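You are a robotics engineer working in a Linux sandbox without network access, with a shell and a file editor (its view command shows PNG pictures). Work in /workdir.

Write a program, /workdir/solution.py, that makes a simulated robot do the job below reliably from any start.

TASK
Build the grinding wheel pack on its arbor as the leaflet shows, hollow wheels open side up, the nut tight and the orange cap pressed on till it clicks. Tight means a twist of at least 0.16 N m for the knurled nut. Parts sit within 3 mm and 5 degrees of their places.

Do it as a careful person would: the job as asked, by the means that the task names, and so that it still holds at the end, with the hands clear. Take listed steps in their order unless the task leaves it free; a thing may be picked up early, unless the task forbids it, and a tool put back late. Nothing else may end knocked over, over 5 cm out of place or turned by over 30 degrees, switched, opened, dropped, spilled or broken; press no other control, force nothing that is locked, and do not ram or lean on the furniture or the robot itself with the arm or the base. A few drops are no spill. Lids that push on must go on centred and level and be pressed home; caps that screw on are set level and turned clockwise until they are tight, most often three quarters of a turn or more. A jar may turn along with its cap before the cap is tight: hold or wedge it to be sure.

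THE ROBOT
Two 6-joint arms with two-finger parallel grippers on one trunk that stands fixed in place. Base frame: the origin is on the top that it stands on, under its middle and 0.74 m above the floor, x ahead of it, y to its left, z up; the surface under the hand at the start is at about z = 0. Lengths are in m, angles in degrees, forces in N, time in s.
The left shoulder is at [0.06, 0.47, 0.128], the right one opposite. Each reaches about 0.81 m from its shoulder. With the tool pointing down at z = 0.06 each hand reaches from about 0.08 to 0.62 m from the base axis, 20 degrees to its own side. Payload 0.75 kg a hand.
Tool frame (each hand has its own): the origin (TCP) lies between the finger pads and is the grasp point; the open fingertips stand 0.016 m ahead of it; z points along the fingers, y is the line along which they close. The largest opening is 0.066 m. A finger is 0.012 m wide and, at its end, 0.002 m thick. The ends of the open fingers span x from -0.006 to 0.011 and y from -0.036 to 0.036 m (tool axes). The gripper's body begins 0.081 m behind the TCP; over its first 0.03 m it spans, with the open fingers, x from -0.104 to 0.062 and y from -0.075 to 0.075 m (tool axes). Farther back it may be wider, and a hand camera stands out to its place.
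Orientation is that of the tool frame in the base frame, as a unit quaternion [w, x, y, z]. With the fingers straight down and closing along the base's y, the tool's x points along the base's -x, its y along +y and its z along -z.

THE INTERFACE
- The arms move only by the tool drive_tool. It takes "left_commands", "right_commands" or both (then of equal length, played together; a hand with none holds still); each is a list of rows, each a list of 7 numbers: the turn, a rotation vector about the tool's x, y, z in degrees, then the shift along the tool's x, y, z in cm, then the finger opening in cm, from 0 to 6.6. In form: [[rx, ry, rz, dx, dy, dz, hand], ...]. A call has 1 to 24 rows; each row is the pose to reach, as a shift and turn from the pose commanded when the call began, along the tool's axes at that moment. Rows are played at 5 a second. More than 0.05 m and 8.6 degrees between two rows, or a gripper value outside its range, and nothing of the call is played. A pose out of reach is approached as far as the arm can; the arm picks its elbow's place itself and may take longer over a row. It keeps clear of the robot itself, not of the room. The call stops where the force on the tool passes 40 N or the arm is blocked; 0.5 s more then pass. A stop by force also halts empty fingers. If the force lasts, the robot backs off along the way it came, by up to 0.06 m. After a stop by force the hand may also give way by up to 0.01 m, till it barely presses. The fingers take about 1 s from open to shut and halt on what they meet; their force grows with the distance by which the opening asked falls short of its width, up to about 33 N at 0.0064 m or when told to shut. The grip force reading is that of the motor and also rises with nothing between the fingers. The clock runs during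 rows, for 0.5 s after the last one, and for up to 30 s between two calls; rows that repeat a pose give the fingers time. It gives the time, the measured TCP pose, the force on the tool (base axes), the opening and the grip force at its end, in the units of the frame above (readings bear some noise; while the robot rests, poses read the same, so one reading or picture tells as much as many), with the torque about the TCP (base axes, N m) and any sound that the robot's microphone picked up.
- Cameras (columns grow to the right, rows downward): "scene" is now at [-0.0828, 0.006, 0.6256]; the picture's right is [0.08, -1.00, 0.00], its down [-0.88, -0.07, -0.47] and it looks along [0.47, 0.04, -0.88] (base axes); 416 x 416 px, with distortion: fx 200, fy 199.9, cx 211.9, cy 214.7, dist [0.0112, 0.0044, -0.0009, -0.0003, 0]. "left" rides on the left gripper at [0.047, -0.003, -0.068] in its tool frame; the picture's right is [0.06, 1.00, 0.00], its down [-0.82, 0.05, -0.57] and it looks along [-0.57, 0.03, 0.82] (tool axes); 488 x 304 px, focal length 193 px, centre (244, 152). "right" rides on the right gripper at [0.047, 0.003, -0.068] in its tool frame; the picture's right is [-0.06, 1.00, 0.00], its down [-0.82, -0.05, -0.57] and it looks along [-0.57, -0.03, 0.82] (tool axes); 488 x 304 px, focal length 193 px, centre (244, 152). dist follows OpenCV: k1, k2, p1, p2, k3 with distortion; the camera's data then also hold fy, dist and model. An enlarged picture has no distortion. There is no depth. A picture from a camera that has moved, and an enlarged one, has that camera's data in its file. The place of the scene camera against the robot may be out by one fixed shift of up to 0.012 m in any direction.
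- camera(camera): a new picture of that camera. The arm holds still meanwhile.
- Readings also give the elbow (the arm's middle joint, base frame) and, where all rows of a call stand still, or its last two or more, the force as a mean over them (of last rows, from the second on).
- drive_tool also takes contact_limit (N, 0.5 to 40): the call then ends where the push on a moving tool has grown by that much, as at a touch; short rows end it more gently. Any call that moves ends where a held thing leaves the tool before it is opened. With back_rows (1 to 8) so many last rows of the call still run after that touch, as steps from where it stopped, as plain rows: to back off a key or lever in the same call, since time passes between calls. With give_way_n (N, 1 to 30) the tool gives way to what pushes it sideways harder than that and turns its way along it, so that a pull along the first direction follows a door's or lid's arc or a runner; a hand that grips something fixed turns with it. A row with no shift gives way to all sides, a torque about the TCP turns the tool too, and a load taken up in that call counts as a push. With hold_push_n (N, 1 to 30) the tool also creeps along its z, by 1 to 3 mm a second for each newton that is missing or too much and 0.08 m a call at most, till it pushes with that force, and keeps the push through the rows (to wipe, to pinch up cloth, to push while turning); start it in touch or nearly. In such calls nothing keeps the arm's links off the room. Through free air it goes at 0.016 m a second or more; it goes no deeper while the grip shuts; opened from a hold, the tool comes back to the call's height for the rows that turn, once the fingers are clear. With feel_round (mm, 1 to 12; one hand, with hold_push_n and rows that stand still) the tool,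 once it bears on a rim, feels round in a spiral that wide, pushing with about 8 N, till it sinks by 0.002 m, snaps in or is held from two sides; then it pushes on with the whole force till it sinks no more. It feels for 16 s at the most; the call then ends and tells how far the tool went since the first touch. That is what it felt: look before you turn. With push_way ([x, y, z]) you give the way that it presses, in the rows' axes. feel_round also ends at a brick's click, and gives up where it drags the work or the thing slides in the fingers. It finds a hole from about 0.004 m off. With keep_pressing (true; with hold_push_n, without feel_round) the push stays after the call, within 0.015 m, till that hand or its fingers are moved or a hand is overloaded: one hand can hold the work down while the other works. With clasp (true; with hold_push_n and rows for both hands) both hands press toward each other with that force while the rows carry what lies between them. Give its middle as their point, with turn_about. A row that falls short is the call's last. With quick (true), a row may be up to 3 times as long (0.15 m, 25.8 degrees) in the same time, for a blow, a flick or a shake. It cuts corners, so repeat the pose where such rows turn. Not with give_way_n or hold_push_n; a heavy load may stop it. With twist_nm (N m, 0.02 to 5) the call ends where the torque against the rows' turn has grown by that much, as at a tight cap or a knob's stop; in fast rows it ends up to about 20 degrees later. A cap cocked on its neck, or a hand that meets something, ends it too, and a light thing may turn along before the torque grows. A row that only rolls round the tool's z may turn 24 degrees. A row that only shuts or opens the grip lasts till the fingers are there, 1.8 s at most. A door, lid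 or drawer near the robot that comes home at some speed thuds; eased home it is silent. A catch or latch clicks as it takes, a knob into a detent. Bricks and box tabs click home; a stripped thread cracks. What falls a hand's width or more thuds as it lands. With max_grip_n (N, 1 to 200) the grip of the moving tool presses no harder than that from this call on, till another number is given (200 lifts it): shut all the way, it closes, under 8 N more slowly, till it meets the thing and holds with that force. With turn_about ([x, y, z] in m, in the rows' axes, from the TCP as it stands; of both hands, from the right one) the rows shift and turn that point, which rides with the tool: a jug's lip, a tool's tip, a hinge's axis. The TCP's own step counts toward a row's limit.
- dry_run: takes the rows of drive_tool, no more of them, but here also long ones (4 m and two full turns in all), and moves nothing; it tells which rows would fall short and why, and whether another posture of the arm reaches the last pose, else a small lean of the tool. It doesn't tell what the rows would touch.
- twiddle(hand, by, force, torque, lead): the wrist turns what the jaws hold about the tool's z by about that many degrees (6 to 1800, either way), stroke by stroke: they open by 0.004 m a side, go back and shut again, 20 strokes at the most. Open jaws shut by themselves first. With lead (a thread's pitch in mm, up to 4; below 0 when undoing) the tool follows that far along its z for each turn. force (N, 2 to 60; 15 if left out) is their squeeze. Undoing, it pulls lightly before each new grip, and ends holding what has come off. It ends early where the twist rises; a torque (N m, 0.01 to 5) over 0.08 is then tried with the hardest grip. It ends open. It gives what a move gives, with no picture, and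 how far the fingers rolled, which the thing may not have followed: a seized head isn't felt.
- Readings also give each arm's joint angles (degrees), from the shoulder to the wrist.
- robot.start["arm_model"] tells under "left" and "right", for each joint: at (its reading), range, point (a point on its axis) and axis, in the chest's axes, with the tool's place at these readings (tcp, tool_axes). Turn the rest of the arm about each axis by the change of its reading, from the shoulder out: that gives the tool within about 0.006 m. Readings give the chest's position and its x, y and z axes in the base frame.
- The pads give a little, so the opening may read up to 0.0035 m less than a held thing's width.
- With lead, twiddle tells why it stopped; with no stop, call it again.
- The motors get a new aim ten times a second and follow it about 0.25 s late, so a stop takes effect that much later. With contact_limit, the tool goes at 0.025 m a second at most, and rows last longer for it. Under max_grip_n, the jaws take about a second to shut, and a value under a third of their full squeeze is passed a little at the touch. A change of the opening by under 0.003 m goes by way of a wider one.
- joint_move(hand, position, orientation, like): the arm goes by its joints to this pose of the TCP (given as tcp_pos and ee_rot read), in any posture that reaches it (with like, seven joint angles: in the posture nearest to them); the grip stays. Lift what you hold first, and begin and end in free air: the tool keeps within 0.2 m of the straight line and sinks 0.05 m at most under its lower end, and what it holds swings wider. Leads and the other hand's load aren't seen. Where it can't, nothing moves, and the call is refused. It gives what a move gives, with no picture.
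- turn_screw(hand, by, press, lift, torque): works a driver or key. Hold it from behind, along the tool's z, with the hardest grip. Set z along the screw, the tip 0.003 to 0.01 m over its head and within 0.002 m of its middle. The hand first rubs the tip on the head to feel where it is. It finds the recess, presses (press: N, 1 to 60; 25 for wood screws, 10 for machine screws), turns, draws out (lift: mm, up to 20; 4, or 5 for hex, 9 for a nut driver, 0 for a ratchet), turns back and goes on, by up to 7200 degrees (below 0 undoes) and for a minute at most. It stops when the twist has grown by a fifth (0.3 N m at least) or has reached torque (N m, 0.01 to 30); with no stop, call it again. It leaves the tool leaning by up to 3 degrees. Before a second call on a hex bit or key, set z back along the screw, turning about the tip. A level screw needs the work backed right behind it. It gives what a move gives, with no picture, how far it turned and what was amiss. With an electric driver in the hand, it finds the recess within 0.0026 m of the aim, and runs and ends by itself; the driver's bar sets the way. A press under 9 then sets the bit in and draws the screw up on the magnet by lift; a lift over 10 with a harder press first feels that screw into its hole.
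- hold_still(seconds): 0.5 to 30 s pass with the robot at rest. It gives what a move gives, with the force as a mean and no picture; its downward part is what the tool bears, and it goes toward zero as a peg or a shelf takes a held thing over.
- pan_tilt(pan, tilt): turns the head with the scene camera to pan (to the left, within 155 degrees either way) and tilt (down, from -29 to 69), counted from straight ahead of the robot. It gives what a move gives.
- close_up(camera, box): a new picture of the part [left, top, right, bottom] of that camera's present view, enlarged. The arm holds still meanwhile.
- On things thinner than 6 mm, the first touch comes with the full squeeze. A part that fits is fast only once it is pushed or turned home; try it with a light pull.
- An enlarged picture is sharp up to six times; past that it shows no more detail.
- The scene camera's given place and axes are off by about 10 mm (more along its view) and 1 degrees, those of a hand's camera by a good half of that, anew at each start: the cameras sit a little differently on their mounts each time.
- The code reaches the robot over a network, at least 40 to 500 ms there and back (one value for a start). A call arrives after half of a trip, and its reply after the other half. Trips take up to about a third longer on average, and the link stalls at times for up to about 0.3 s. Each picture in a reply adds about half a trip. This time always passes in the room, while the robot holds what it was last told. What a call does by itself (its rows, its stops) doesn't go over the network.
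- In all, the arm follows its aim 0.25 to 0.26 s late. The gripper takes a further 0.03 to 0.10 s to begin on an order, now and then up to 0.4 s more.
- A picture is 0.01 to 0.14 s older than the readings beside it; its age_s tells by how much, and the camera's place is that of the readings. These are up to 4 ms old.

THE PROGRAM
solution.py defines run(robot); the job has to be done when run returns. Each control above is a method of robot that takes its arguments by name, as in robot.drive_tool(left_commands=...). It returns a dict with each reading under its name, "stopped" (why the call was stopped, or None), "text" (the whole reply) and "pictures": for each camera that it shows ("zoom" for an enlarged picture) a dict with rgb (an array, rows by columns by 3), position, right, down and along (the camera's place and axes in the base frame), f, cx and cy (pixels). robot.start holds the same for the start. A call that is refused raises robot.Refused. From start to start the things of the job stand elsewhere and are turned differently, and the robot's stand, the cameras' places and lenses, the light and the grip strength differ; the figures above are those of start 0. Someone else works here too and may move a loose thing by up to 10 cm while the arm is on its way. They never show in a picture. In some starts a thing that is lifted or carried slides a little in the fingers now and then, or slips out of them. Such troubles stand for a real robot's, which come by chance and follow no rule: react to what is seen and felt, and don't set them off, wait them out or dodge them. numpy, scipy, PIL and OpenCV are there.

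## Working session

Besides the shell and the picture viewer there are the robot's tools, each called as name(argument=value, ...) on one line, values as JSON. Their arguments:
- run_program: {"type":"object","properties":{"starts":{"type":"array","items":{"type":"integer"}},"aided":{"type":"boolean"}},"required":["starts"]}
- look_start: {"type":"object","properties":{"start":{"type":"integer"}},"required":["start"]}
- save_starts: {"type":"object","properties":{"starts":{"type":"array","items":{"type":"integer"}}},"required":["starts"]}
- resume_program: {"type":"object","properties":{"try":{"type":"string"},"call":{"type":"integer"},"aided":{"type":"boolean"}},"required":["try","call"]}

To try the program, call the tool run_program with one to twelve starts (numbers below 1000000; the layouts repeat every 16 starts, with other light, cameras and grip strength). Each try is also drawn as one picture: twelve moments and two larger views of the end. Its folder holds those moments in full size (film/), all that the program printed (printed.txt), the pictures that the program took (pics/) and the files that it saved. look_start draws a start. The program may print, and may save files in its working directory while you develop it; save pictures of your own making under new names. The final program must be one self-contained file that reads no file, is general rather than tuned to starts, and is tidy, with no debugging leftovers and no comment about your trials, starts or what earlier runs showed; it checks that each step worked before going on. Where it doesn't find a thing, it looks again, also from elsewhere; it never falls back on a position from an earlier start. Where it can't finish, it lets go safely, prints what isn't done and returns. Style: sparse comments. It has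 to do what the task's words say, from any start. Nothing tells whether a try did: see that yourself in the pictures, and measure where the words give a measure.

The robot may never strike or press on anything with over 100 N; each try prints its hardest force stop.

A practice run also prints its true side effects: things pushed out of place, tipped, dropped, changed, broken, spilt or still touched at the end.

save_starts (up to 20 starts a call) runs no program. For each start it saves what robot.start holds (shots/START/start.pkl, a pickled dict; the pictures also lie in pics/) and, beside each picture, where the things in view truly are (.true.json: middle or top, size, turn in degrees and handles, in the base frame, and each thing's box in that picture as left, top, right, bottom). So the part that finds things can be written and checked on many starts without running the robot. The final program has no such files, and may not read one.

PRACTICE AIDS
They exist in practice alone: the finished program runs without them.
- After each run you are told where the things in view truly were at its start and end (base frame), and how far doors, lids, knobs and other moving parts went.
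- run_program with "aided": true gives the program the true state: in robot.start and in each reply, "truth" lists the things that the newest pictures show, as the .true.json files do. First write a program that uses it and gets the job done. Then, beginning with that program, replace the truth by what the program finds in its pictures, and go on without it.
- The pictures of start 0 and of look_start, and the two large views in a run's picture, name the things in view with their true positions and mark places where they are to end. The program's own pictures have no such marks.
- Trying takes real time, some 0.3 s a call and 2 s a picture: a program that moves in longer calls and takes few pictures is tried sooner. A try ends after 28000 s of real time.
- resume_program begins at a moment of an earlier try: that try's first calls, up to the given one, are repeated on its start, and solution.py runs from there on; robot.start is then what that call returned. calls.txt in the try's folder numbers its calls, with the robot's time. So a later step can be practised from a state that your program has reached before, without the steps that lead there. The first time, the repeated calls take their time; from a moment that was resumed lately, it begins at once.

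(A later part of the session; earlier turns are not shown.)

View /workdir/tmp/m0.png

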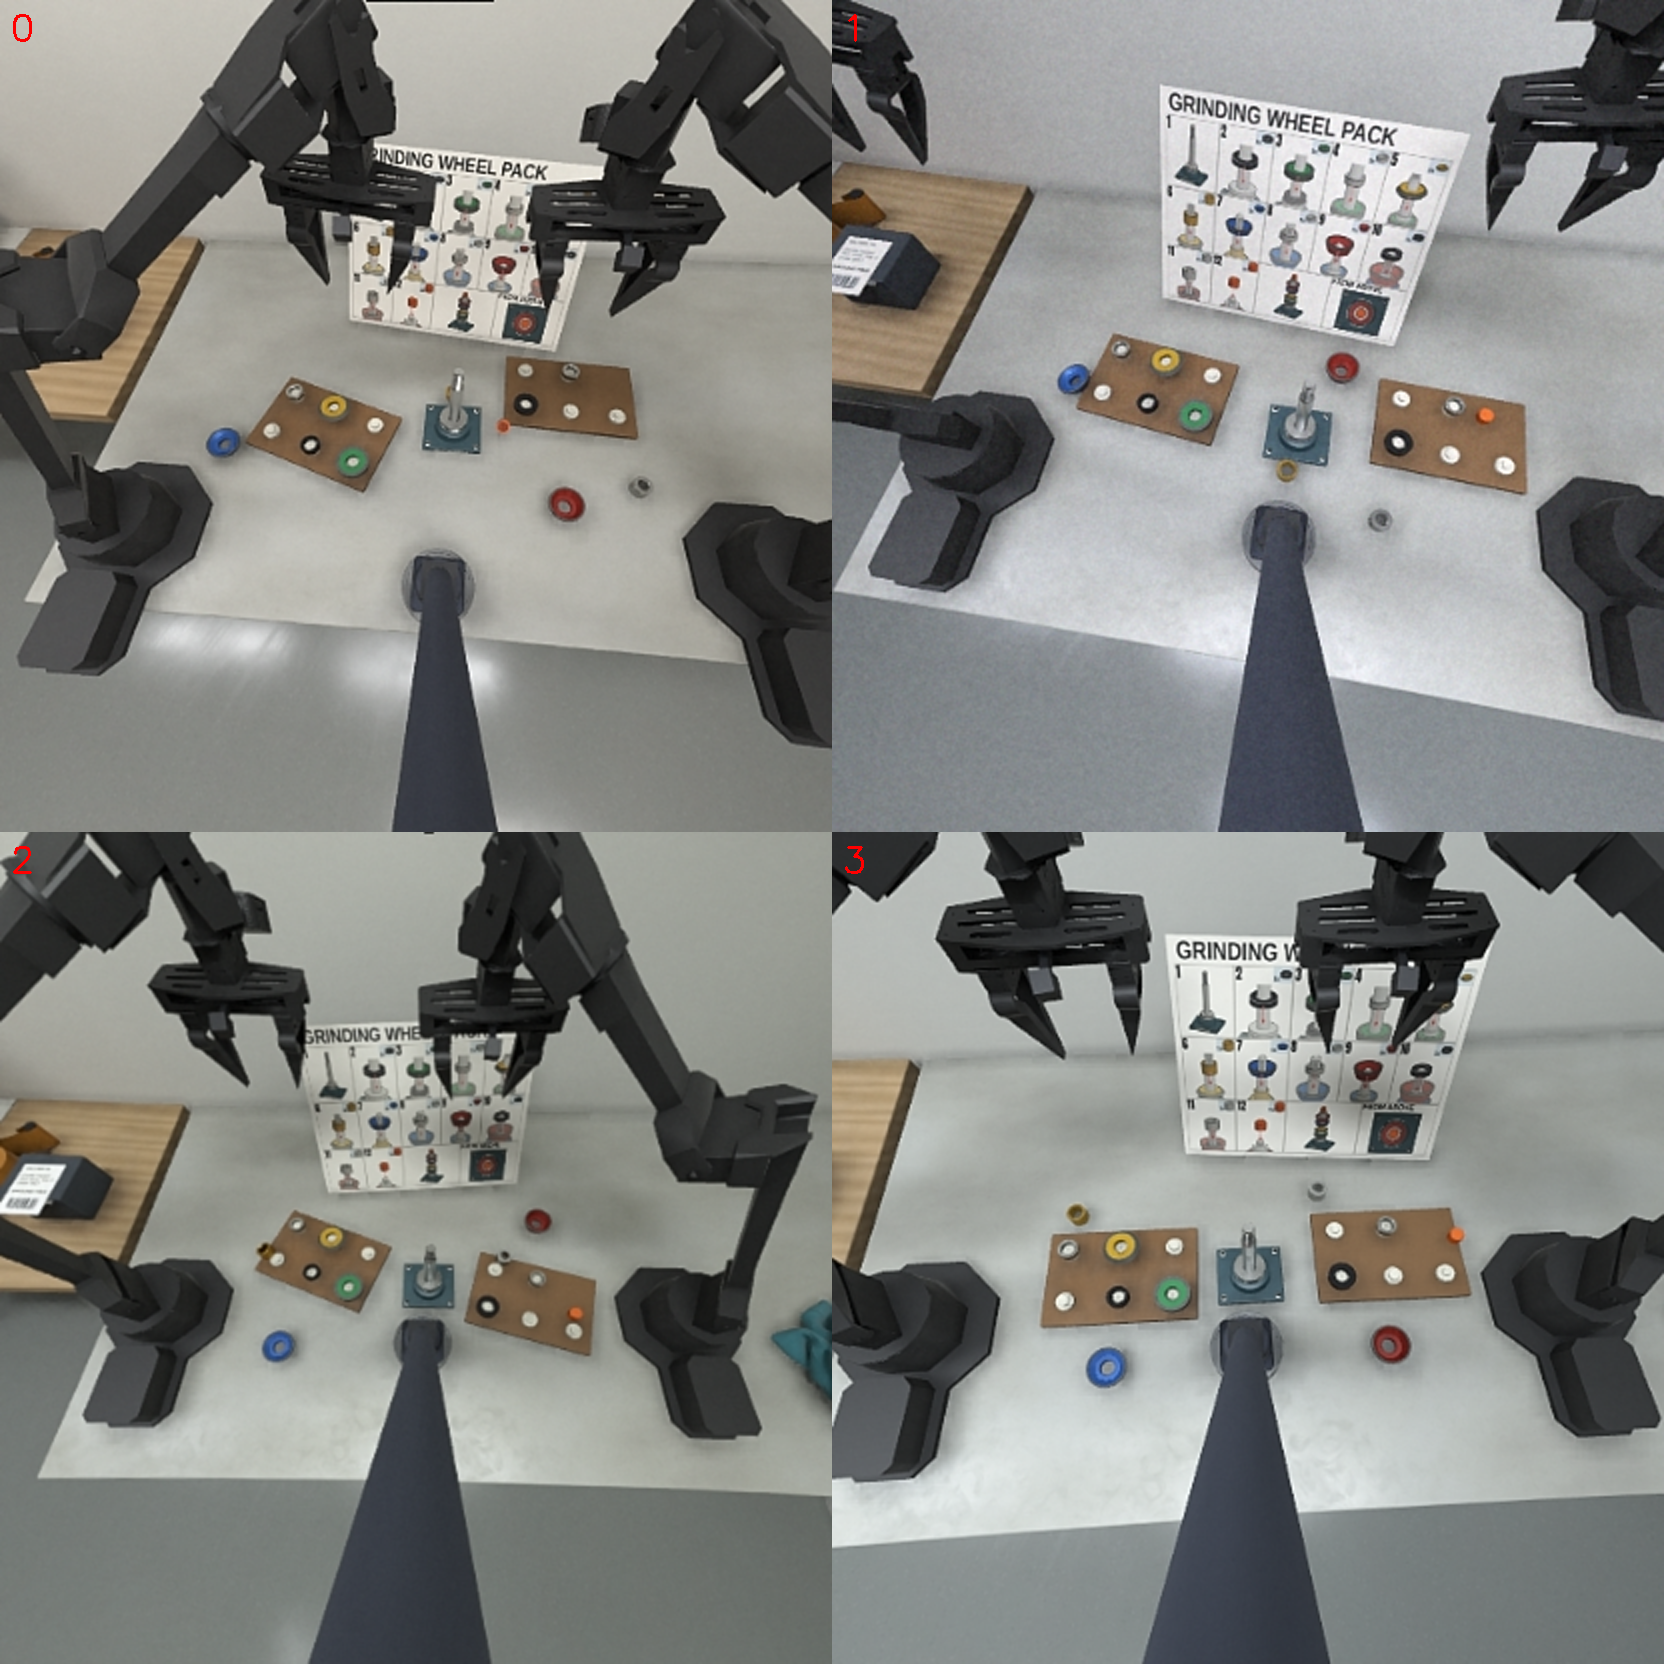

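```bash
cd /workdir; cat > solution.py <<'E'
import numpy as np
def run(robot):
    print(robot.start.get('truth'))
    r=robot.camera(camera='scene')
    for b in ([160,35,330,180],[160,50,245,120],[240,55,325,125],[160,95,245,165],[235,105,320,175],[200,175,270,245],[100,160,210,230],[260,180,360,260]):
        r=robot.close_up(camera='scene',box=b)
        print({k:(v if k!='rgb' else v.shape) for k,v in r['pictures']['zoom'].items()})
    print(r['text'])
    print([a for a in dir(robot)])
E
python3 - <<'E'
import pickle, numpy as np, cv2
from PIL import Image
ims=[]
for s in range(4,16):
    st=pickle.load(open(f'/workdir/shots/{s}/start.pkl','rb'))
    im=cv2.resize(st['pictures']['scene']['rgb'][100:330,60:380],None,fx=1.7,fy=1.7,interpolation=cv2.INTER_CUBIC)
    cv2.putText(im,str(s),(10,40),0,1.2,(255,0,0),2)
    ims.append(im)
Image.fromarray(np.vstack([np.hstack(ims[i:i+3]) for i in range(0,12,3)])).save('/workdir/tmp/m1.png')
E
```

```text
(no output)
```

run_program(starts=[1], aided=true)

```text
start 1: the program ran to its end; ended at 1 s after 9 calls; force stops 0; side effects: none; picture: runs/003_start1/film.png
truly, at the start (base frame, m): back flange middle [0.17, -0.161, 0.023], turned -93.0 degrees; flat grinding wheel middle [0.166, 0.153, 0.023], turned -98.0 degrees; short spacer middle [0.266, 0.301, 0.023], turned -98.0 degrees; pointed grinding wheel middle [0.256, 0.221, 0.023], turned -98.0 degrees; long spacer middle [0.103, 0.0, 0.01], turned -140.0 degrees; dish grinding wheel middle [0.203, 0.364, 0.012], turned 51.0 degrees; short spacer middle [0.245, -0.246, 0.023], turned -93.0 degrees; cup grinding wheel middle [0.293, -0.068, 0.01], turned -162.0 degrees; clamp collar middle [0.177, 0.232, 0.023], turned -98.0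 degrees; knurled nut middle [0.05, -0.142, 0.01], turned 34.0 degrees; thread cap middle [0.237, -0.294, 0.018], turned -137.0 degrees; peg board middle [0.205, -0.243, 0.012], turned -93.0 degrees; shipping label middle [0.325, 0.755, 0.075], turned -90.0 degrees; wheel pack leaflet middle [0.472, 0.046, 0.133], turned -96.0 degrees; label feeder middle [0.351, 0.755, 0.038], turned -90.0 degrees; peg board middle [0.216, 0.227, 0.012], turned -98.0 degrees
truly, at the end (base frame, m): back flange middle [0.17, -0.161, 0.023], turned -93.0 degrees; flat grinding wheel middle [0.166, 0.153, 0.023], turned -98.0 degrees; short spacer middle [0.266, 0.301, 0.023], turned -98.0 degrees; pointed grinding wheel middle [0.256, 0.221, 0.023], turned -98.0 degrees; long spacer middle [0.103, 0.0, 0.01], turned -140.0 degrees; dish grinding wheel middle [0.203, 0.364, 0.012], turned 51.0 degrees; short spacer middle [0.245, -0.246, 0.023], turned -93.0 degrees; cup grinding wheel middle [0.293, -0.068, 0.01], turned -162.0 degrees; clamp collar middle [0.177, 0.232, 0.023], turned -98.0 degrees; knurled nut middle [0.05, -0.142, 0.01], turned 34.0 degrees; thread cap middle [0.237, -0.294, 0.018], turned -137.0 degrees; peg board middle [0.205, -0.243, 0.012], turned -93.0 degrees; shipping label middle [0.325, 0.755, 0.075], turned -90.0 degrees; wheel pack leaflet middle [0.472, 0.046, 0.133], turned -96.0 degrees; label feeder middle [0.351, 0.755, 0.038], turned -90.0 degrees; peg board middle [0.216, 0.227, 0.012], turned -98.0 degrees
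  0.    ]), 'down': array([-0.9038, -0.1356, -0.4058]), 'along': array([ 0.4014,  0.0602, -0.9139]), 'f': 519.3, 'cx': 127.1, 'cy': 468.3, 'age_s': 0.046, 'rgb': (416, 416, 3)}
{'position': array([-0.0904,  0.0104,  0.6201]), 'right': array([ 0.1483, -0.9889,  0.    ]), 'down': array([-0.9038, -0.1356, -0.4058]), 'along': array([ 0.4014,  0.0602, -0.9139]), 'f': 1039.0, 'cx': 253.7, 'cy': 840.7, 'age_s': 0.046, 'rgb': (416, 416, 3)}
{'position': array([-0.0904,  0.0105,  0.6201]), 'right': array([ 0.1483, -0.9889,  0.    ]), 'down': array([-0.9038, -0.1356, -0.4058]), 'along': array([ 0.4014,  0.0602, -0.9139]), 'f': 1041.0, 'cx': -137.3, 'cy': 816.8, 'age_s': 0.046, 'rgb': (416, 416, 3)}
{'position': array([-0.0904,  0.0104,  0.6201]), 'right': array([ 0.1483, -0.9889,  0.    ]), 'down': array([-0.9038, -0.1356, -0.4058]), 'along': array([ 0.4014,  0.0602, -0.9139]), 'f': 1036.0, 'cx': 253.7, 'cy': 621.3, 'age_s': 0.026, 'rgb': (416, 416, 3)}
{'position': array([-0.0904,  0.0104,  0.6201]), 'right': array([ 0.1484, -0.9889,  0.    ]), 'down': array([-0.9038, -0.1356, -0.4058]), 'along': array([ 0.4014,  0.0602, -0.9139]), 'f': 1039.0, 'cx': -113.3, 'cy': 573.5, 'age_s': 0.035, 'rgb': (416, 416, 3)}
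{'position': array([-0.0904,  0.0104,  0.6201]), 'right': array([ 0.1484, -0.9889,  0.    ]), 'down': array([-0.9038, -0.1356, -0.4058]), 'along': array([ 0.4014,  0.0602, -0.9139]), 'f': 1256.0, 'cx': 70.8, 'cy': 235.8, 'age_s': 0.035, 'rgb': (416, 416, 3)}
{'position': array([-0.0904,  0.0104,  0.6201]), 'right': array([ 0.1484, -0.9889,  0.    ]), 'down': array([-0.9038, -0.1356, -0.4058]), 'along': array([ 0.4014,  0.0602, -0.9139]), 'f': 802.7, 'cx': 423.0, 'cy': 282.7, 'age_s': 0.025, 'rgb': (416, 416, 3)}
{'position': array([-0.0904,  0.0104,  0.6201]), 'right': array([ 0.1484, -0.9889,  0.    ]), 'down': array([-0.9038, -0.1356, -0.4058]), 'along': array([ 0.4014,  0.0602, -0.9139]), 'f': 886.6, 'cx': -201.6, 'cy': 185.4, 'age_s': 0.025, 'rgb': (416, 416, 3)}
4.19 times; it has an f, cx and cy of its own
['Refused', '__class__', '__delattr__', '__dict__', '__dir__', '__doc__', '__eq__', '__firstlineno__', '__format__', '__ge__', '__getattr__', '__getattribute__', '__getstate__', '__gt__', '__hash__', '__init__', '__init_subclass__', '__le__', '__lt__', '__module__', '__ne__', '__new__', '__reduce__', '__reduce_ex__', '__repr__', '__setattr__', '__sizeof__', '__static_attributes__', '__str__', '__subclasshook__', '__weakref__', '_answer', '_n', 'start']
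```

View /workdir/tmp/m1.png

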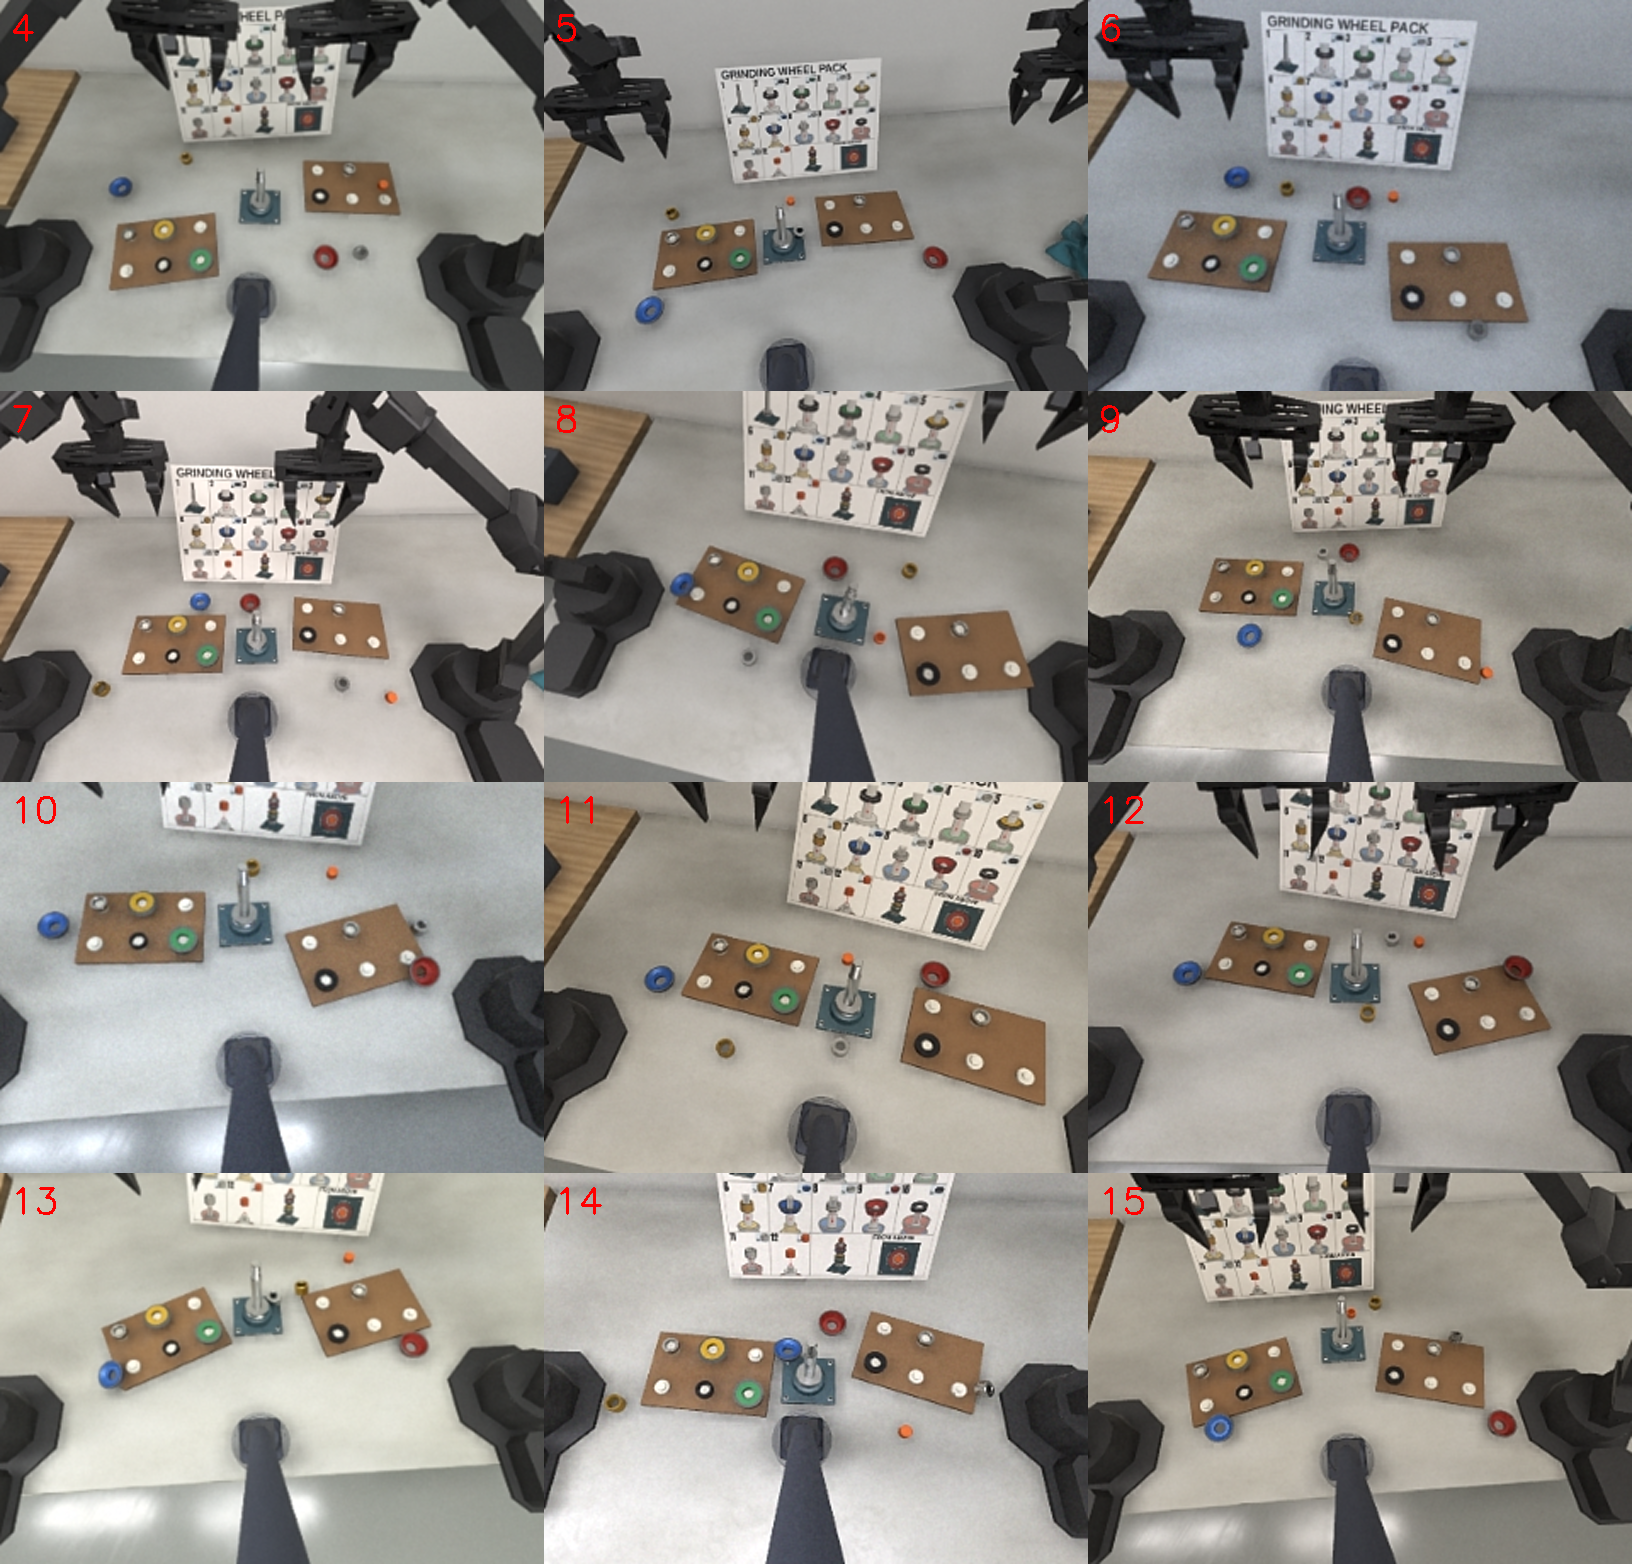

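```bash
cd /workdir; ls runs/003_start1 runs/003_start1/pics; cat runs/003_start1/calls.txt; head -c 3000 runs/003_start1/printed.txt; cat > tmp/mk.py <<'E'
import sys, cv2, numpy as np
def mont(files,out,cols=3,scale=1.0,label=True):
    ims=[cv2.imread(f) if isinstance(f,str) else f for f in files]
    h=max(i.shape[0] for i in ims); w=max(i.shape[1] for i in ims)
    h=int(h*scale);w=int(w*scale)
    rows=(len(ims)+cols-1)//cols
    M=np.zeros((rows*h,cols*w,3),np.uint8)
    for k,i in enumerate(ims):
        i=cv2.resize(i,None,fx=scale,fy=scale,interpolation=cv2.INTER_CUBIC if scale>1 else cv2.INTER_AREA)[:h,:w]
        if label and isinstance(files[k],str): cv2.putText(i,files[k].split('/')[-1][:-4],(3,14),0,0.45,(0,0,255),1)
        M[(k//cols)*h:(k//cols)*h+i.shape[0],(k%cols)*w:(k%cols)*w+i.shape[1]]=i
    cv2.imwrite(out,M)
if __name__=='__main__':
    mont(sys.argv[4:],sys.argv[1],int(sys.argv[2]),float(sys.argv[3]))
E
python3 tmp/mk.py tmp/a.png 3 1.3 runs/003_start1/pics/*zoom*.png
```

```text
runs/003_start1:
calls.txt
film
film.png
pics
printed.txt
solution.py

runs/003_start1/pics:
000_left.json
000_left.png
000_right.json
000_right.png
000_scene.json
000_scene.png
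001_scene.json
001_scene.png
002_zoom.json
002_zoom.png
003_zoom.json
003_zoom.png
004_zoom.json
004_zoom.png
005_zoom.json
005_zoom.png
006_zoom.json
006_zoom.png
007_zoom.json
007_zoom.png
008_zoom.json
008_zoom.png
009_zoom.json
009_zoom.png
1 0.1 s camera
2 0.1 s close_up
3 0.2 s close_up
4 0.3 s close_up
5 0.4 s close_up
6 0.5 s close_up
7 0.6 s close_up
8 0.7 s close_up
9 0.8 s close_up
[{'name': 'back flange', 'centre': [0.17, -0.161, 0.023], 'size': [0.042, 0.042, 0.009], 'yaw': -93.0, 'tilt': 0, 'foot_top_z': [0.018, 0.027]}, {'name': 'flat grinding wheel', 'centre': [0.166, 0.153, 0.023], 'size': [0.054, 0.054, 0.01], 'yaw': -98.0, 'tilt': 0, 'foot_top_z': [0.018, 0.028]}, {'name': 'short spacer', 'centre': [0.266, 0.301, 0.023], 'size': [0.03, 0.03, 0.01], 'yaw': -98.0, 'tilt': 0, 'foot_top_z': [0.018, 0.028]}, {'name': 'pointed grinding wheel', 'centre': [0.256, 0.221, 0.023], 'size': [0.056, 0.056, 0.01], 'yaw': -98.0, 'tilt': 0, 'foot_top_z': [0.018, 0.028]}, {'name': 'long spacer', 'centre': [0.103, 0.0, 0.01], 'size': [0.03, 0.03, 0.019], 'yaw': -140.0, 'tilt': 0, 'foot_top_z': [0.0, 0.019]}, {'name': 'dish grinding wheel', 'centre': [0.203, 0.364, 0.012], 'size': [0.056, 0.056, 0.014], 'yaw': 51.0, 'tilt': 14, 'foot_top_z': [-0.004, 0.028]}, {'name': 'short spacer', 'centre': [0.245, -0.246, 0.023], 'size': [0.03, 0.03, 0.01], 'yaw': -93.0, 'tilt': 0, 'foot_top_z': [0.018, 0.028]}, {'name': 'cup grinding wheel', 'centre': [0.293, -0.068, 0.01], 'size': [0.056, 0.056, 0.02], 'yaw': -162.0, 'tilt': 0, 'foot_top_z': [0.0, 0.02]}, {'name': 'clamp collar', 'centre': [0.177, 0.232, 0.023], 'size': [0.033, 0.033, 0.009], 'yaw': -98.0, 'tilt': 0, 'foot_top_z': [0.018, 0.027]}, {'name': 'knurled nut', 'centre': [0.05, -0.142, 0.01], 'size': [0.03, 0.03, 0.02], 'yaw':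 34.0, 'tilt': 0, 'foot_top_z': [0.0, 0.02]}, {'name': 'thread cap', 'centre': [0.237, -0.294, 0.018], 'size': [0.022, 0.022, 0.016], 'yaw': -137.0, 'tilt': 0, 'foot_top_z': [0.01, 0.026]}, {'name': 'peg board', 'centre': [0.205, -0.243, 0.012], 'size': [0.23, 0.15, 0.023], 'yaw': -93.0, 'tilt': 0, 'foot_top_z': [0.0, 0.023]}, {'name': 'shipping label', 'centre': [0.325, 0.755, 0.075], 'size': [0.076, 0.114, 0.0], 'yaw': -90.0, 'tilt': 0, 'foot_top_z': [0.075, 0.076]}, {'name': 'wheel pack leaflet', 'centre': [0.472, 0.046, 0.133], 'size': [0.42, 0.193, 0.265], 'yaw': -96.0, 'tilt': 0, 'foot_top_z': [0.0, 0.265]}, {'name': 'label feeder', 'centre': [0.351, 0.755, 0.038], 'size': [0.12, 0.118, 0.075], 'yaw': -90.0, 'tilt': 0, 'foot_top_z': [0.0, 0.075]}, {'name': 'peg board', 'centre': [0.216, 0.227, 0.012], 'size': [0.23, 0.15, 0.023], 'yaw': -98.0, 'tilt': 0, 'foot_top_z': [0.0, 0.023]}]
{'position': array([-0.0904,  0.0104,  0.6201]), 'right': array([ 0.1483, -0.9889,  0.    ]), 'down': array([-0.9038, -0.1356, -0.4058]), 'along': array([ 0.4014,  0.0602, -0.9139]), 'f': 519.3, 'cx': 127.1, 'cy': 468.3, 'age_s': 0.046, 'rgb': (416, 416, 3)}
{'position': array([-0.0904,  0.0104,  0.6201]), 'right': array([ 0.1483, -0.9889,  0.    ]), 'down': array([-0.9038, -0.1356, -0.4058]), 'along': array([ 0.4014,  0.0602, -0.9139]), 'f': 1039.0, 'cx': 253.7, 'cy': 840.7, 'age_s': 0.046, 'rgb': (416, 416, 3)}
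{'position': array([-0.0904,  0.0105,  0.6201]), 'right': array([ 0.1483, -0.9889,  0.    ]), 'down': array([-0.9038, -0.1356, -0.4058]), 'along': array([ 0.4014,  0.0602
```

View /workdir/tmp/a.png

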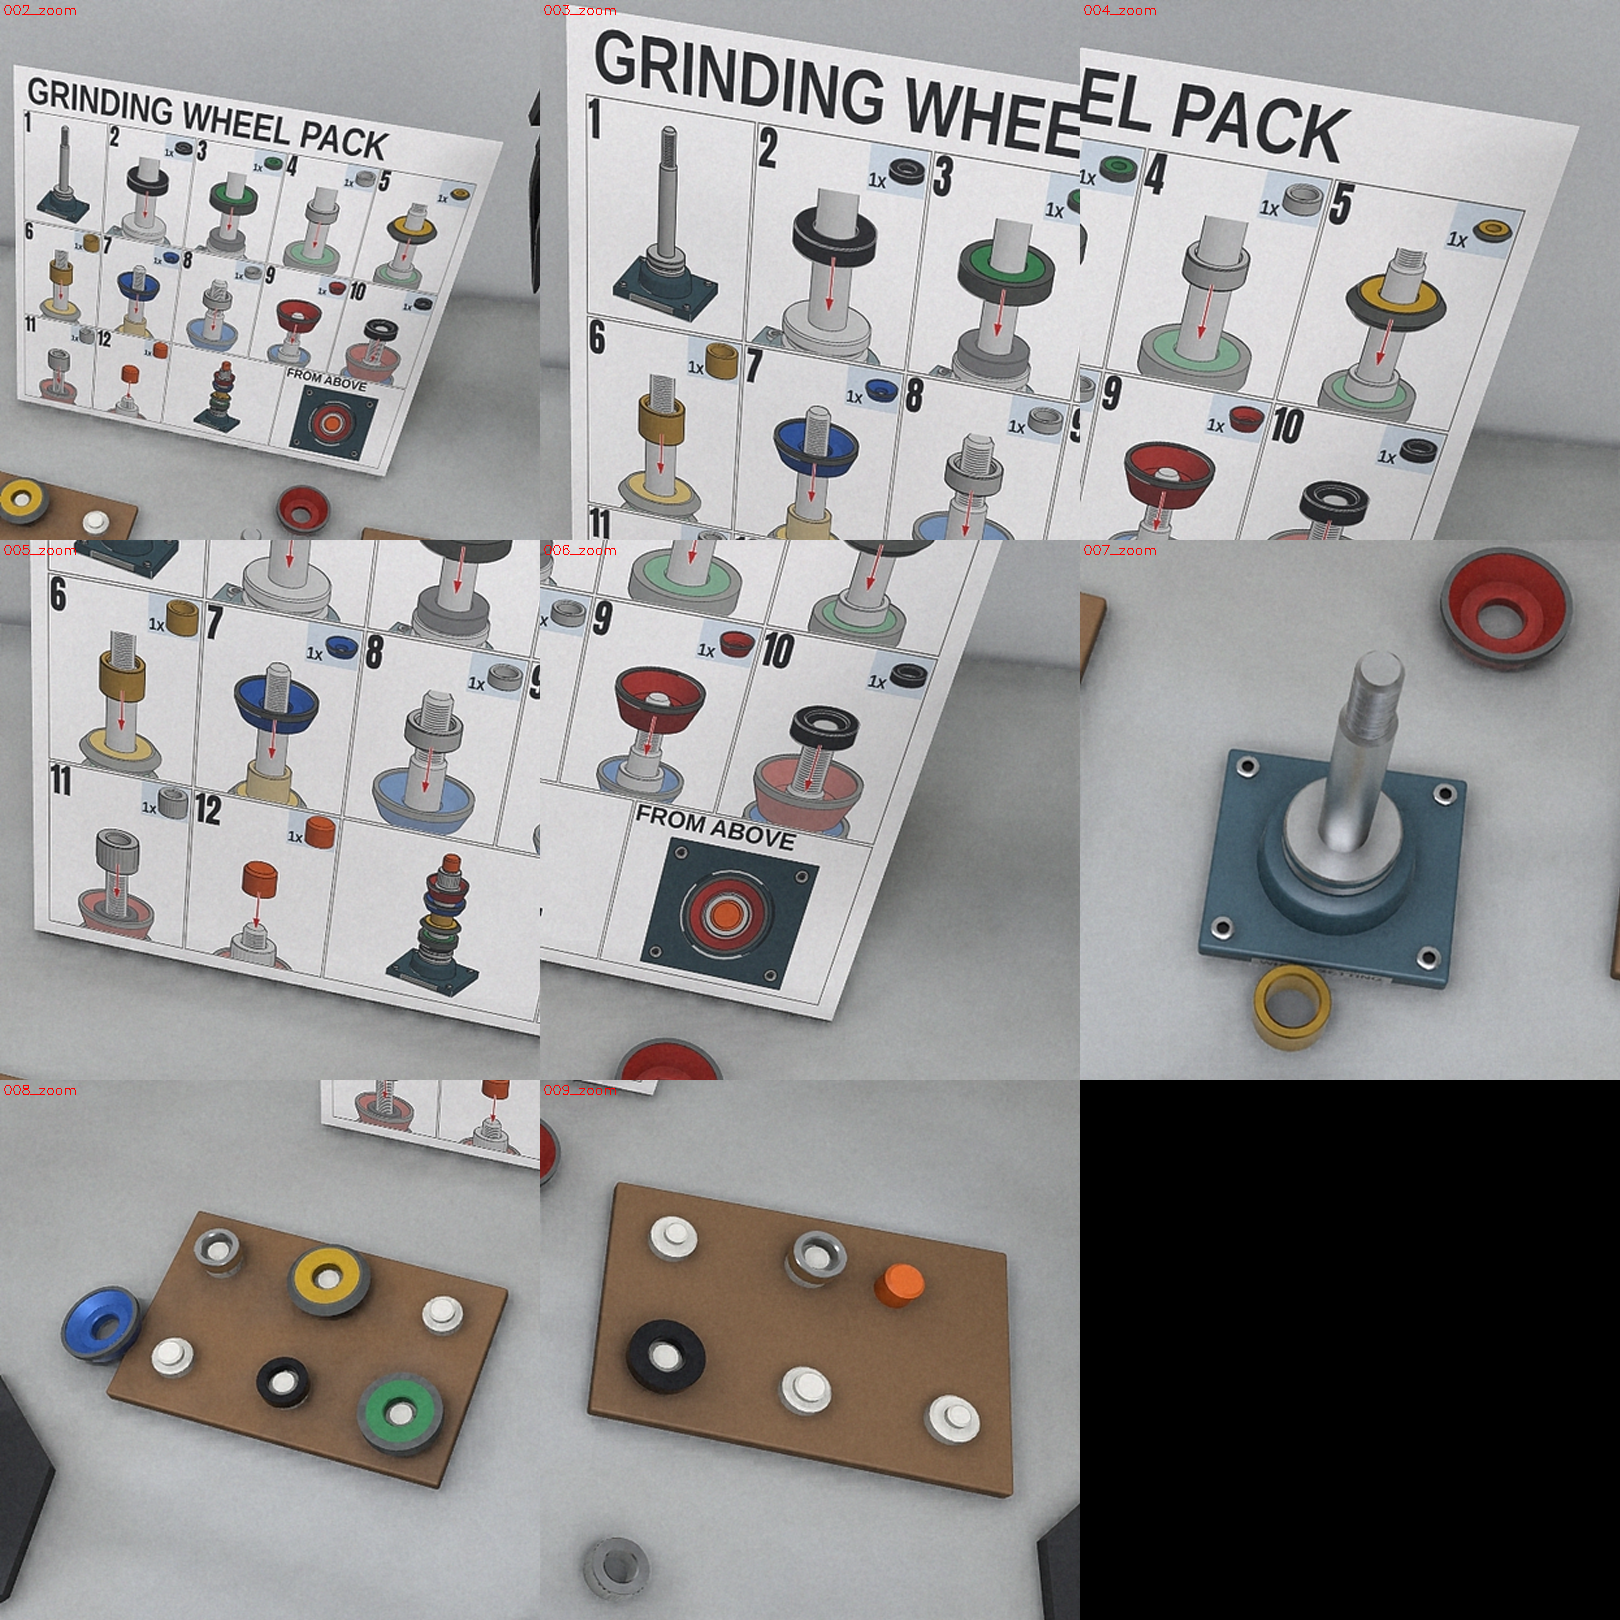

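```bash
cd /workdir
python3 - <<'E'
import json,numpy as np
c=json.load(open('/workdir/runs/003_start1/pics/007_zoom.json'))
def ray(u,v):
    return np.array(c['right'])*(u-c['cx'])/c['f']+np.array(c['down'])*(v-c['cy'])/c['f']+np.array(c['along'])
P=np.array(c['position'])
def hit(u,v,z):
    d=ray((u-1080)/1.3,(v-540)/1.3);return P+d*(z-P[2])/d[2]
s=np.array([hit(*p,0.011) for p in [(1247,766),(1445,793),(1429,958),(1222,927)]]);print(s,s.mean(0),np.linalg.norm(s-np.roll(s,1,0),axis=1))
s=np.array([hit(*p,0.01) for p in [(1229,749),(1469,782),(1448,981),(1199,944)]]);print(s,s.mean(0),np.linalg.norm(s-np.roll(s,1,0),axis=1))
for z in (.03,.035,.04,.045,.05): print(z,hit(1342,830,z))
for z in (.15,.16,.17,.18): print(z,hit(1382,670,z))
print(hit(1291,1000,0.019))
E
```

```text
[[ 0.21813781  0.02504304  0.011     ]
 [ 0.21790194 -0.05768696  0.011     ]
 [ 0.14445387 -0.05731731  0.011     ]
 [ 0.14531246  0.02557041  0.011     ]] [ 0.18145152 -0.0160977   0.011     ] [0.07282726 0.08273034 0.073449   0.08289217]
[[ 0.22544319  0.03358092  0.01      ]
 [ 0.22496794 -0.06726261  0.01      ]
 [ 0.13633291 -0.06566039  0.01      ]
 [ 0.13715695  0.03366791  0.01      ]] [ 0.18097525 -0.01641854  0.01      ] [0.08828628 0.10084465 0.08864951 0.09933171]
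0.03 [ 0.18591019 -0.01642795  0.03      ]
0.035 [ 0.18356898 -0.01620063  0.035     ]
0.04 [ 0.18122776 -0.01597332  0.04      ]
0.045 [ 0.17888655 -0.015746    0.045     ]
0.05 [ 0.17654533 -0.01551868  0.05      ]
0.15 [ 0.18960009 -0.01785944  0.15      ]
0.16 [ 0.18364391 -0.01725831  0.16      ]
0.17 [ 0.17768773 -0.01665717  0.17      ]
0.18 [ 0.17173155 -0.01605603  0.18      ]
[ 0.11623064 -0.00512706  0.019     ]
```

```bash
cd /workdir; mkdir -p dev; cat > dev/base.py <<'E'
import numpy as np, pickle, time
from scipy.spatial.transform import Rotation as Rot
np.set_printoptions(precision=4,suppress=True,linewidth=200)
def qR(q): return Rot.from_quat([q[1],q[2],q[3],q[0]]).as_matrix()
def rv(v): return Rot.from_rotvec(np.radians(v)).as_matrix()
def vr(R): return np.degrees(Rot.from_matrix(R).as_rotvec())
DOWN=np.diag([-1.,1,-1])
def down(yaw,pitch=0): return rv([0,0,yaw])@DOWN@rv([0,pitch,0])
class Bot:
    def __init__(s,robot):
        s.r=robot; s.last=dict(robot.start); s.log=[('start',{},robot.start)]; s.op={'left':6.6,'right':6.6}
    def call(s,name,**k):
        r=getattr(s.r,name)(**k); s.log.append((name,k,r))
        if 'left_tcp_pos' in r or 'right_tcp_pos' in r: s.last.update(r)
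        return r
    def pose(s,h): return np.array(s.last[h+'_tcp_pos']),qR(s.last[h+'_ee_rot'])
    def rel(s,h,dp,dR=np.eye(3),op=None,step=0.03,rstep=7,hold=0,**k):
        if op is not None: s.op[h]=op
        w=vr(dR); n=int(max(1,np.ceil(np.linalg.norm(dp)/step),np.ceil(np.linalg.norm(w)/rstep)))
        rows=[[*(w*(i+1)/n),*(np.array(dp)*100*(i+1)/n),s.op[h]] for i in range(n)]
        rows+=[rows[-1]]*hold
        return s.call('drive_tool',**{h+'_commands':[[float(x) for x in r] for r in rows]},**k)
    def goto(s,h,p,R,it=2,**k):
        for i in range(it):
            p0,R0=s.pose(h)
            r=s.rel(h,R0.T@(np.array(p)-p0),R0.T@R,**k)
            p0,R0=s.pose(h)
            print(h,'goto',i,'err mm',(p0-p)*1e3,'deg',vr(R0@R.T),r['stopped'],r[h+'_ft_force'],'t',r['time_s'])
        return r
    def save(s): pickle.dump(s.log,open('log.pkl','wb'))
E
cat > solution.py <<'E'
import sys,os; sys.path.insert(0,'/workdir/dev')
from base import *
def run(robot):
    print(os.getcwd())
    b=Bot(robot); h='right'
    A=np.array([0.168,-0.011,0.164])
    t=time.time()
    r=b.goto(h,A+[0,0,0.06],down(0),it=4)
    print(time.time()-t, r['text'], list(r['pictures']))
    b.call('camera',camera='right')
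    b.call('close_up',camera='right',box=[144,40,344,164])
    b.call('camera',camera='scene')
    p0,R0=b.pose(h)
    for ax in range(3):
        for sg in (1,-1,-1,1):
            for i in range(4):
                d=np.zeros(3); d[ax]=sg*0.001
                r=b.rel(h,d); p,R=b.pose(h)
                print(ax,sg,R0.T@(p-p0)*1e3,vr(R0.T@R),r['right_ft_force'])
    print(time.time()-t)
    for yaw,pit,d in [(0,0,[0,0,0.03]),(45,0,[0,0,0.03]),(90,0,[0,0,0.03]),(0,0,[0,0,0.03]),(-60,0,[0,0,0.03])]:
        b.goto(h,A+d,down(yaw,pit))
        b.call('camera',camera='right')
        b.call('close_up',camera='right',box=[144,40,344,164])
        b.call('close_up',camera='scene',box=[170,80,320,230])
    print(time.time()-t)
    b.save()
E
```

```text
(no output)
```

run_program(starts=[1])

```text
start 1: the program ran to its end; ended at 58 s after 80 calls; force stops 0; side effects: none; picture: runs/004_start1/film.png
truly, at the start (base frame, m): back flange middle [0.17, -0.161, 0.023], turned -93.0 degrees; flat grinding wheel middle [0.166, 0.153, 0.023], turned -98.0 degrees; short spacer middle [0.266, 0.301, 0.023], turned -98.0 degrees; pointed grinding wheel middle [0.256, 0.221, 0.023], turned -98.0 degrees; long spacer middle [0.103, 0.0, 0.01], turned -140.0 degrees; dish grinding wheel middle [0.203, 0.364, 0.012], turned 51.0 degrees; short spacer middle [0.245, -0.246, 0.023], turned -93.0 degrees; cup grinding wheel middle [0.293, -0.068, 0.01], turned -162.0 degrees; clamp collar middle [0.177, 0.232, 0.023], turned -98.0 degrees; knurled nut middle [0.05, -0.142, 0.01], turned 34.0 degrees; thread cap middle [0.237, -0.294, 0.018], turned -137.0 degrees; peg board middle [0.205, -0.243, 0.012], turned -93.0 degrees; shipping label middle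 [0.325, 0.755, 0.075], turned -90.0 degrees; wheel pack leaflet middle [0.472, 0.046, 0.133], turned -96.0 degrees; label feeder middle [0.351, 0.755, 0.038], turned -90.0 degrees; peg board middle [0.216, 0.227, 0.012], turned -98.0 degrees
truly, at the end (base frame, m): back flange middle [0.17, -0.161, 0.023], turned -93.0 degrees; flat grinding wheel middle [0.166, 0.153, 0.023], turned -98.0 degrees; short spacer middle [0.266, 0.301, 0.023], turned -98.0 degrees; pointed grinding wheel middle [0.256, 0.221, 0.023], turned -98.0 degrees; long spacer middle [0.103, 0.0, 0.01], turned -140.0 degrees; dish grinding wheel middle [0.203, 0.364, 0.012], turned 51.0 degrees; short spacer middle [0.245, -0.246, 0.023], turned -93.0 degrees; cup grinding wheel middle [0.293, -0.068, 0.01], turned -162.0 degrees; clamp collar middle [0.177, 0.232, 0.023], turned -98.0 degrees; knurled nut middle [0.05, -0.142, 0.01], turned 34.0 degrees; thread cap middle [0.237, -0.294, 0.018], turned -137.0 degrees; peg board middle [0.205, -0.243, 0.012], turned -93.0 degrees; peg board middle [0.216, 0.227, 0.012], turned -98.0 degrees; wheel pack leaflet middle [0.472, 0.046, 0.133], turned -96.0 degrees; shipping label middle [0.325, 0.755, 0.075], turned -90.0 degrees; label feeder middle [0.351, 0.755, 0.038], turned -90.0 degrees
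349 -3.1047  4.7793] [0.6878 0.2285 0.0023] [1.6, 9.4, 2.8]
1 1 [-2.4351 -3.2047  4.7791] [0.6878 0.2285 0.0023] [1.6, 7.5, 0.2]
1 1 [-2.3343 -3.4045  4.5793] [0.8023 0.2284 0.0026] [1.0, 1.1, -1.5]
1 1 [-2.2283 -3.7026  3.4793] [0.6878 0.2285 0.0023] [-0.6, -3.2, -3.7]
1 1 [-2.4103 -2.7968  0.78  ] [0.4585 0.1141 0.0015] [-1.7, -5.9, -4.2]
2 1 [-2.5071 -2.6956  0.2796] [0.3439 0.1142 0.0011] [-1.3, -7.8, -3.9]
2 1 [-2.6057 -2.2952  0.1798] [ 0.2292 -0.0002  0.0007] [-0.6, -3.3, -1.4]
2 1 [-2.6055 -1.8954  0.2806] [ 0.2292 -0.0002  0.0007] [-0.2, -1.0, 0.6]
2 1 [-2.8059 -0.8958  0.6814] [-0.1146  0.0001 -0.0003] [1.2, 5.1, 3.6]
2 -1 [-2.7095 -1.197   1.1814] [0. 0. 0.] [0.4, -0.9, 0.3]
2 -1 [-2.6099 -1.697   1.081 ] [ 0.1146 -0.0001  0.0003] [-0.1, -2.3, -1.1]
2 -1 [-2.5101 -2.097   0.9808] [0.2293 0.1144 0.0008] [0.1, -2.2, -1.3]
2 -1 [-2.2109 -2.7974  0.8812] [0.5731 0.114  0.0018] [-1.1, -4.7, -3.6]
2 -1 [-2.2101 -2.6972  0.7814] [0.4585 0.1141 0.0015] [-0.7, -5.1, -3.3]
2 -1 [-2.0903 -2.9906 -2.6186] [0.3439 0.1142 0.0011] [-0.6, -6.5, -2.8]
2 -1 [-2.2833 -2.788  -3.7193] [0.3439 0.1142 0.0011] [-2.0, -7.1, -3.3]
2 -1 [-1.9755 -3.0858 -5.1181] [0.3439 0.1142 0.0011] [-0.9, -7.9, -4.1]
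2 1 [-1.9741 -2.9854 -5.3179] [ 0.2292 -0.0002  0.0007] [-1.9, -6.6, -3.0]
2 1 [-2.2731 -2.4848 -5.3187] [ 0.1146 -0.0001  0.0003] [-0.4, -1.2, -0.1]
2 1 [-2.3747 -1.186  -4.6167] [-0.2292  0.0002 -0.0007] [1.5, 3.9, 3.4]
2 1 [-2.4777 -0.887  -4.0167] [-0.2292  0.0002 -0.0007] [1.5, 4.7, 2.8]
17.794599056243896
right goto 0 err mm [ 1.6  0.  -8.2] deg [-0.8021  0.1146 -0.1146] None [3.0, 9.9, 1.5] t 43.0
right goto 1 err mm [ 0.2 -1.4 -3.4] deg [-0.4584  0.1146 -0.2292] None [2.1, 3.6, -1.4] t 43.8
right goto 0 err mm [-1.5 -0.2  0.4] deg [-0.0439  0.1059 -0.4393] None [-0.4, -1.4, -3.9] t 46.1
right goto 1 err mm [-1.5 -0.2  0.7] deg [0.1058 0.0438 0.3895] None [0.2, 0.2, -2.8] t 46.8
right goto 0 err mm [-0.6  0.4  3.8] deg [ 0.3242 -0.3242  0.    ] None [0.1, -4.1, -4.0] t 49.1
right goto 1 err mm [0.  1.3 4. ] deg [ 0.4862 -0.3242  0.4862] None [-1.3, -1.0, -1.1] t 49.9
right goto 0 err mm [-0.2  0.5  2.6] deg [0.4584 0.     0.3438] None [0.6, 2.6, 2.6] t 53.3
right goto 1 err mm [-0.9 -1.3 -0.2] deg [-0.2292  0.2292  0.2292] None [-0.8, -3.7, -0.7] t 54.2
right goto 0 err mm [ 0.3 -0.3 -0.2] deg [ 0.0992 -0.0573  0.155 ] None [-2.0, -6.7, -2.4] t 56.8
right goto 1 err mm [ 0.1 -1.  -0.3] deg [-0.0992  0.0573 -0.5129] None [-1.8, -6.7, -2.9] t 57.6
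28.236879110336304
```

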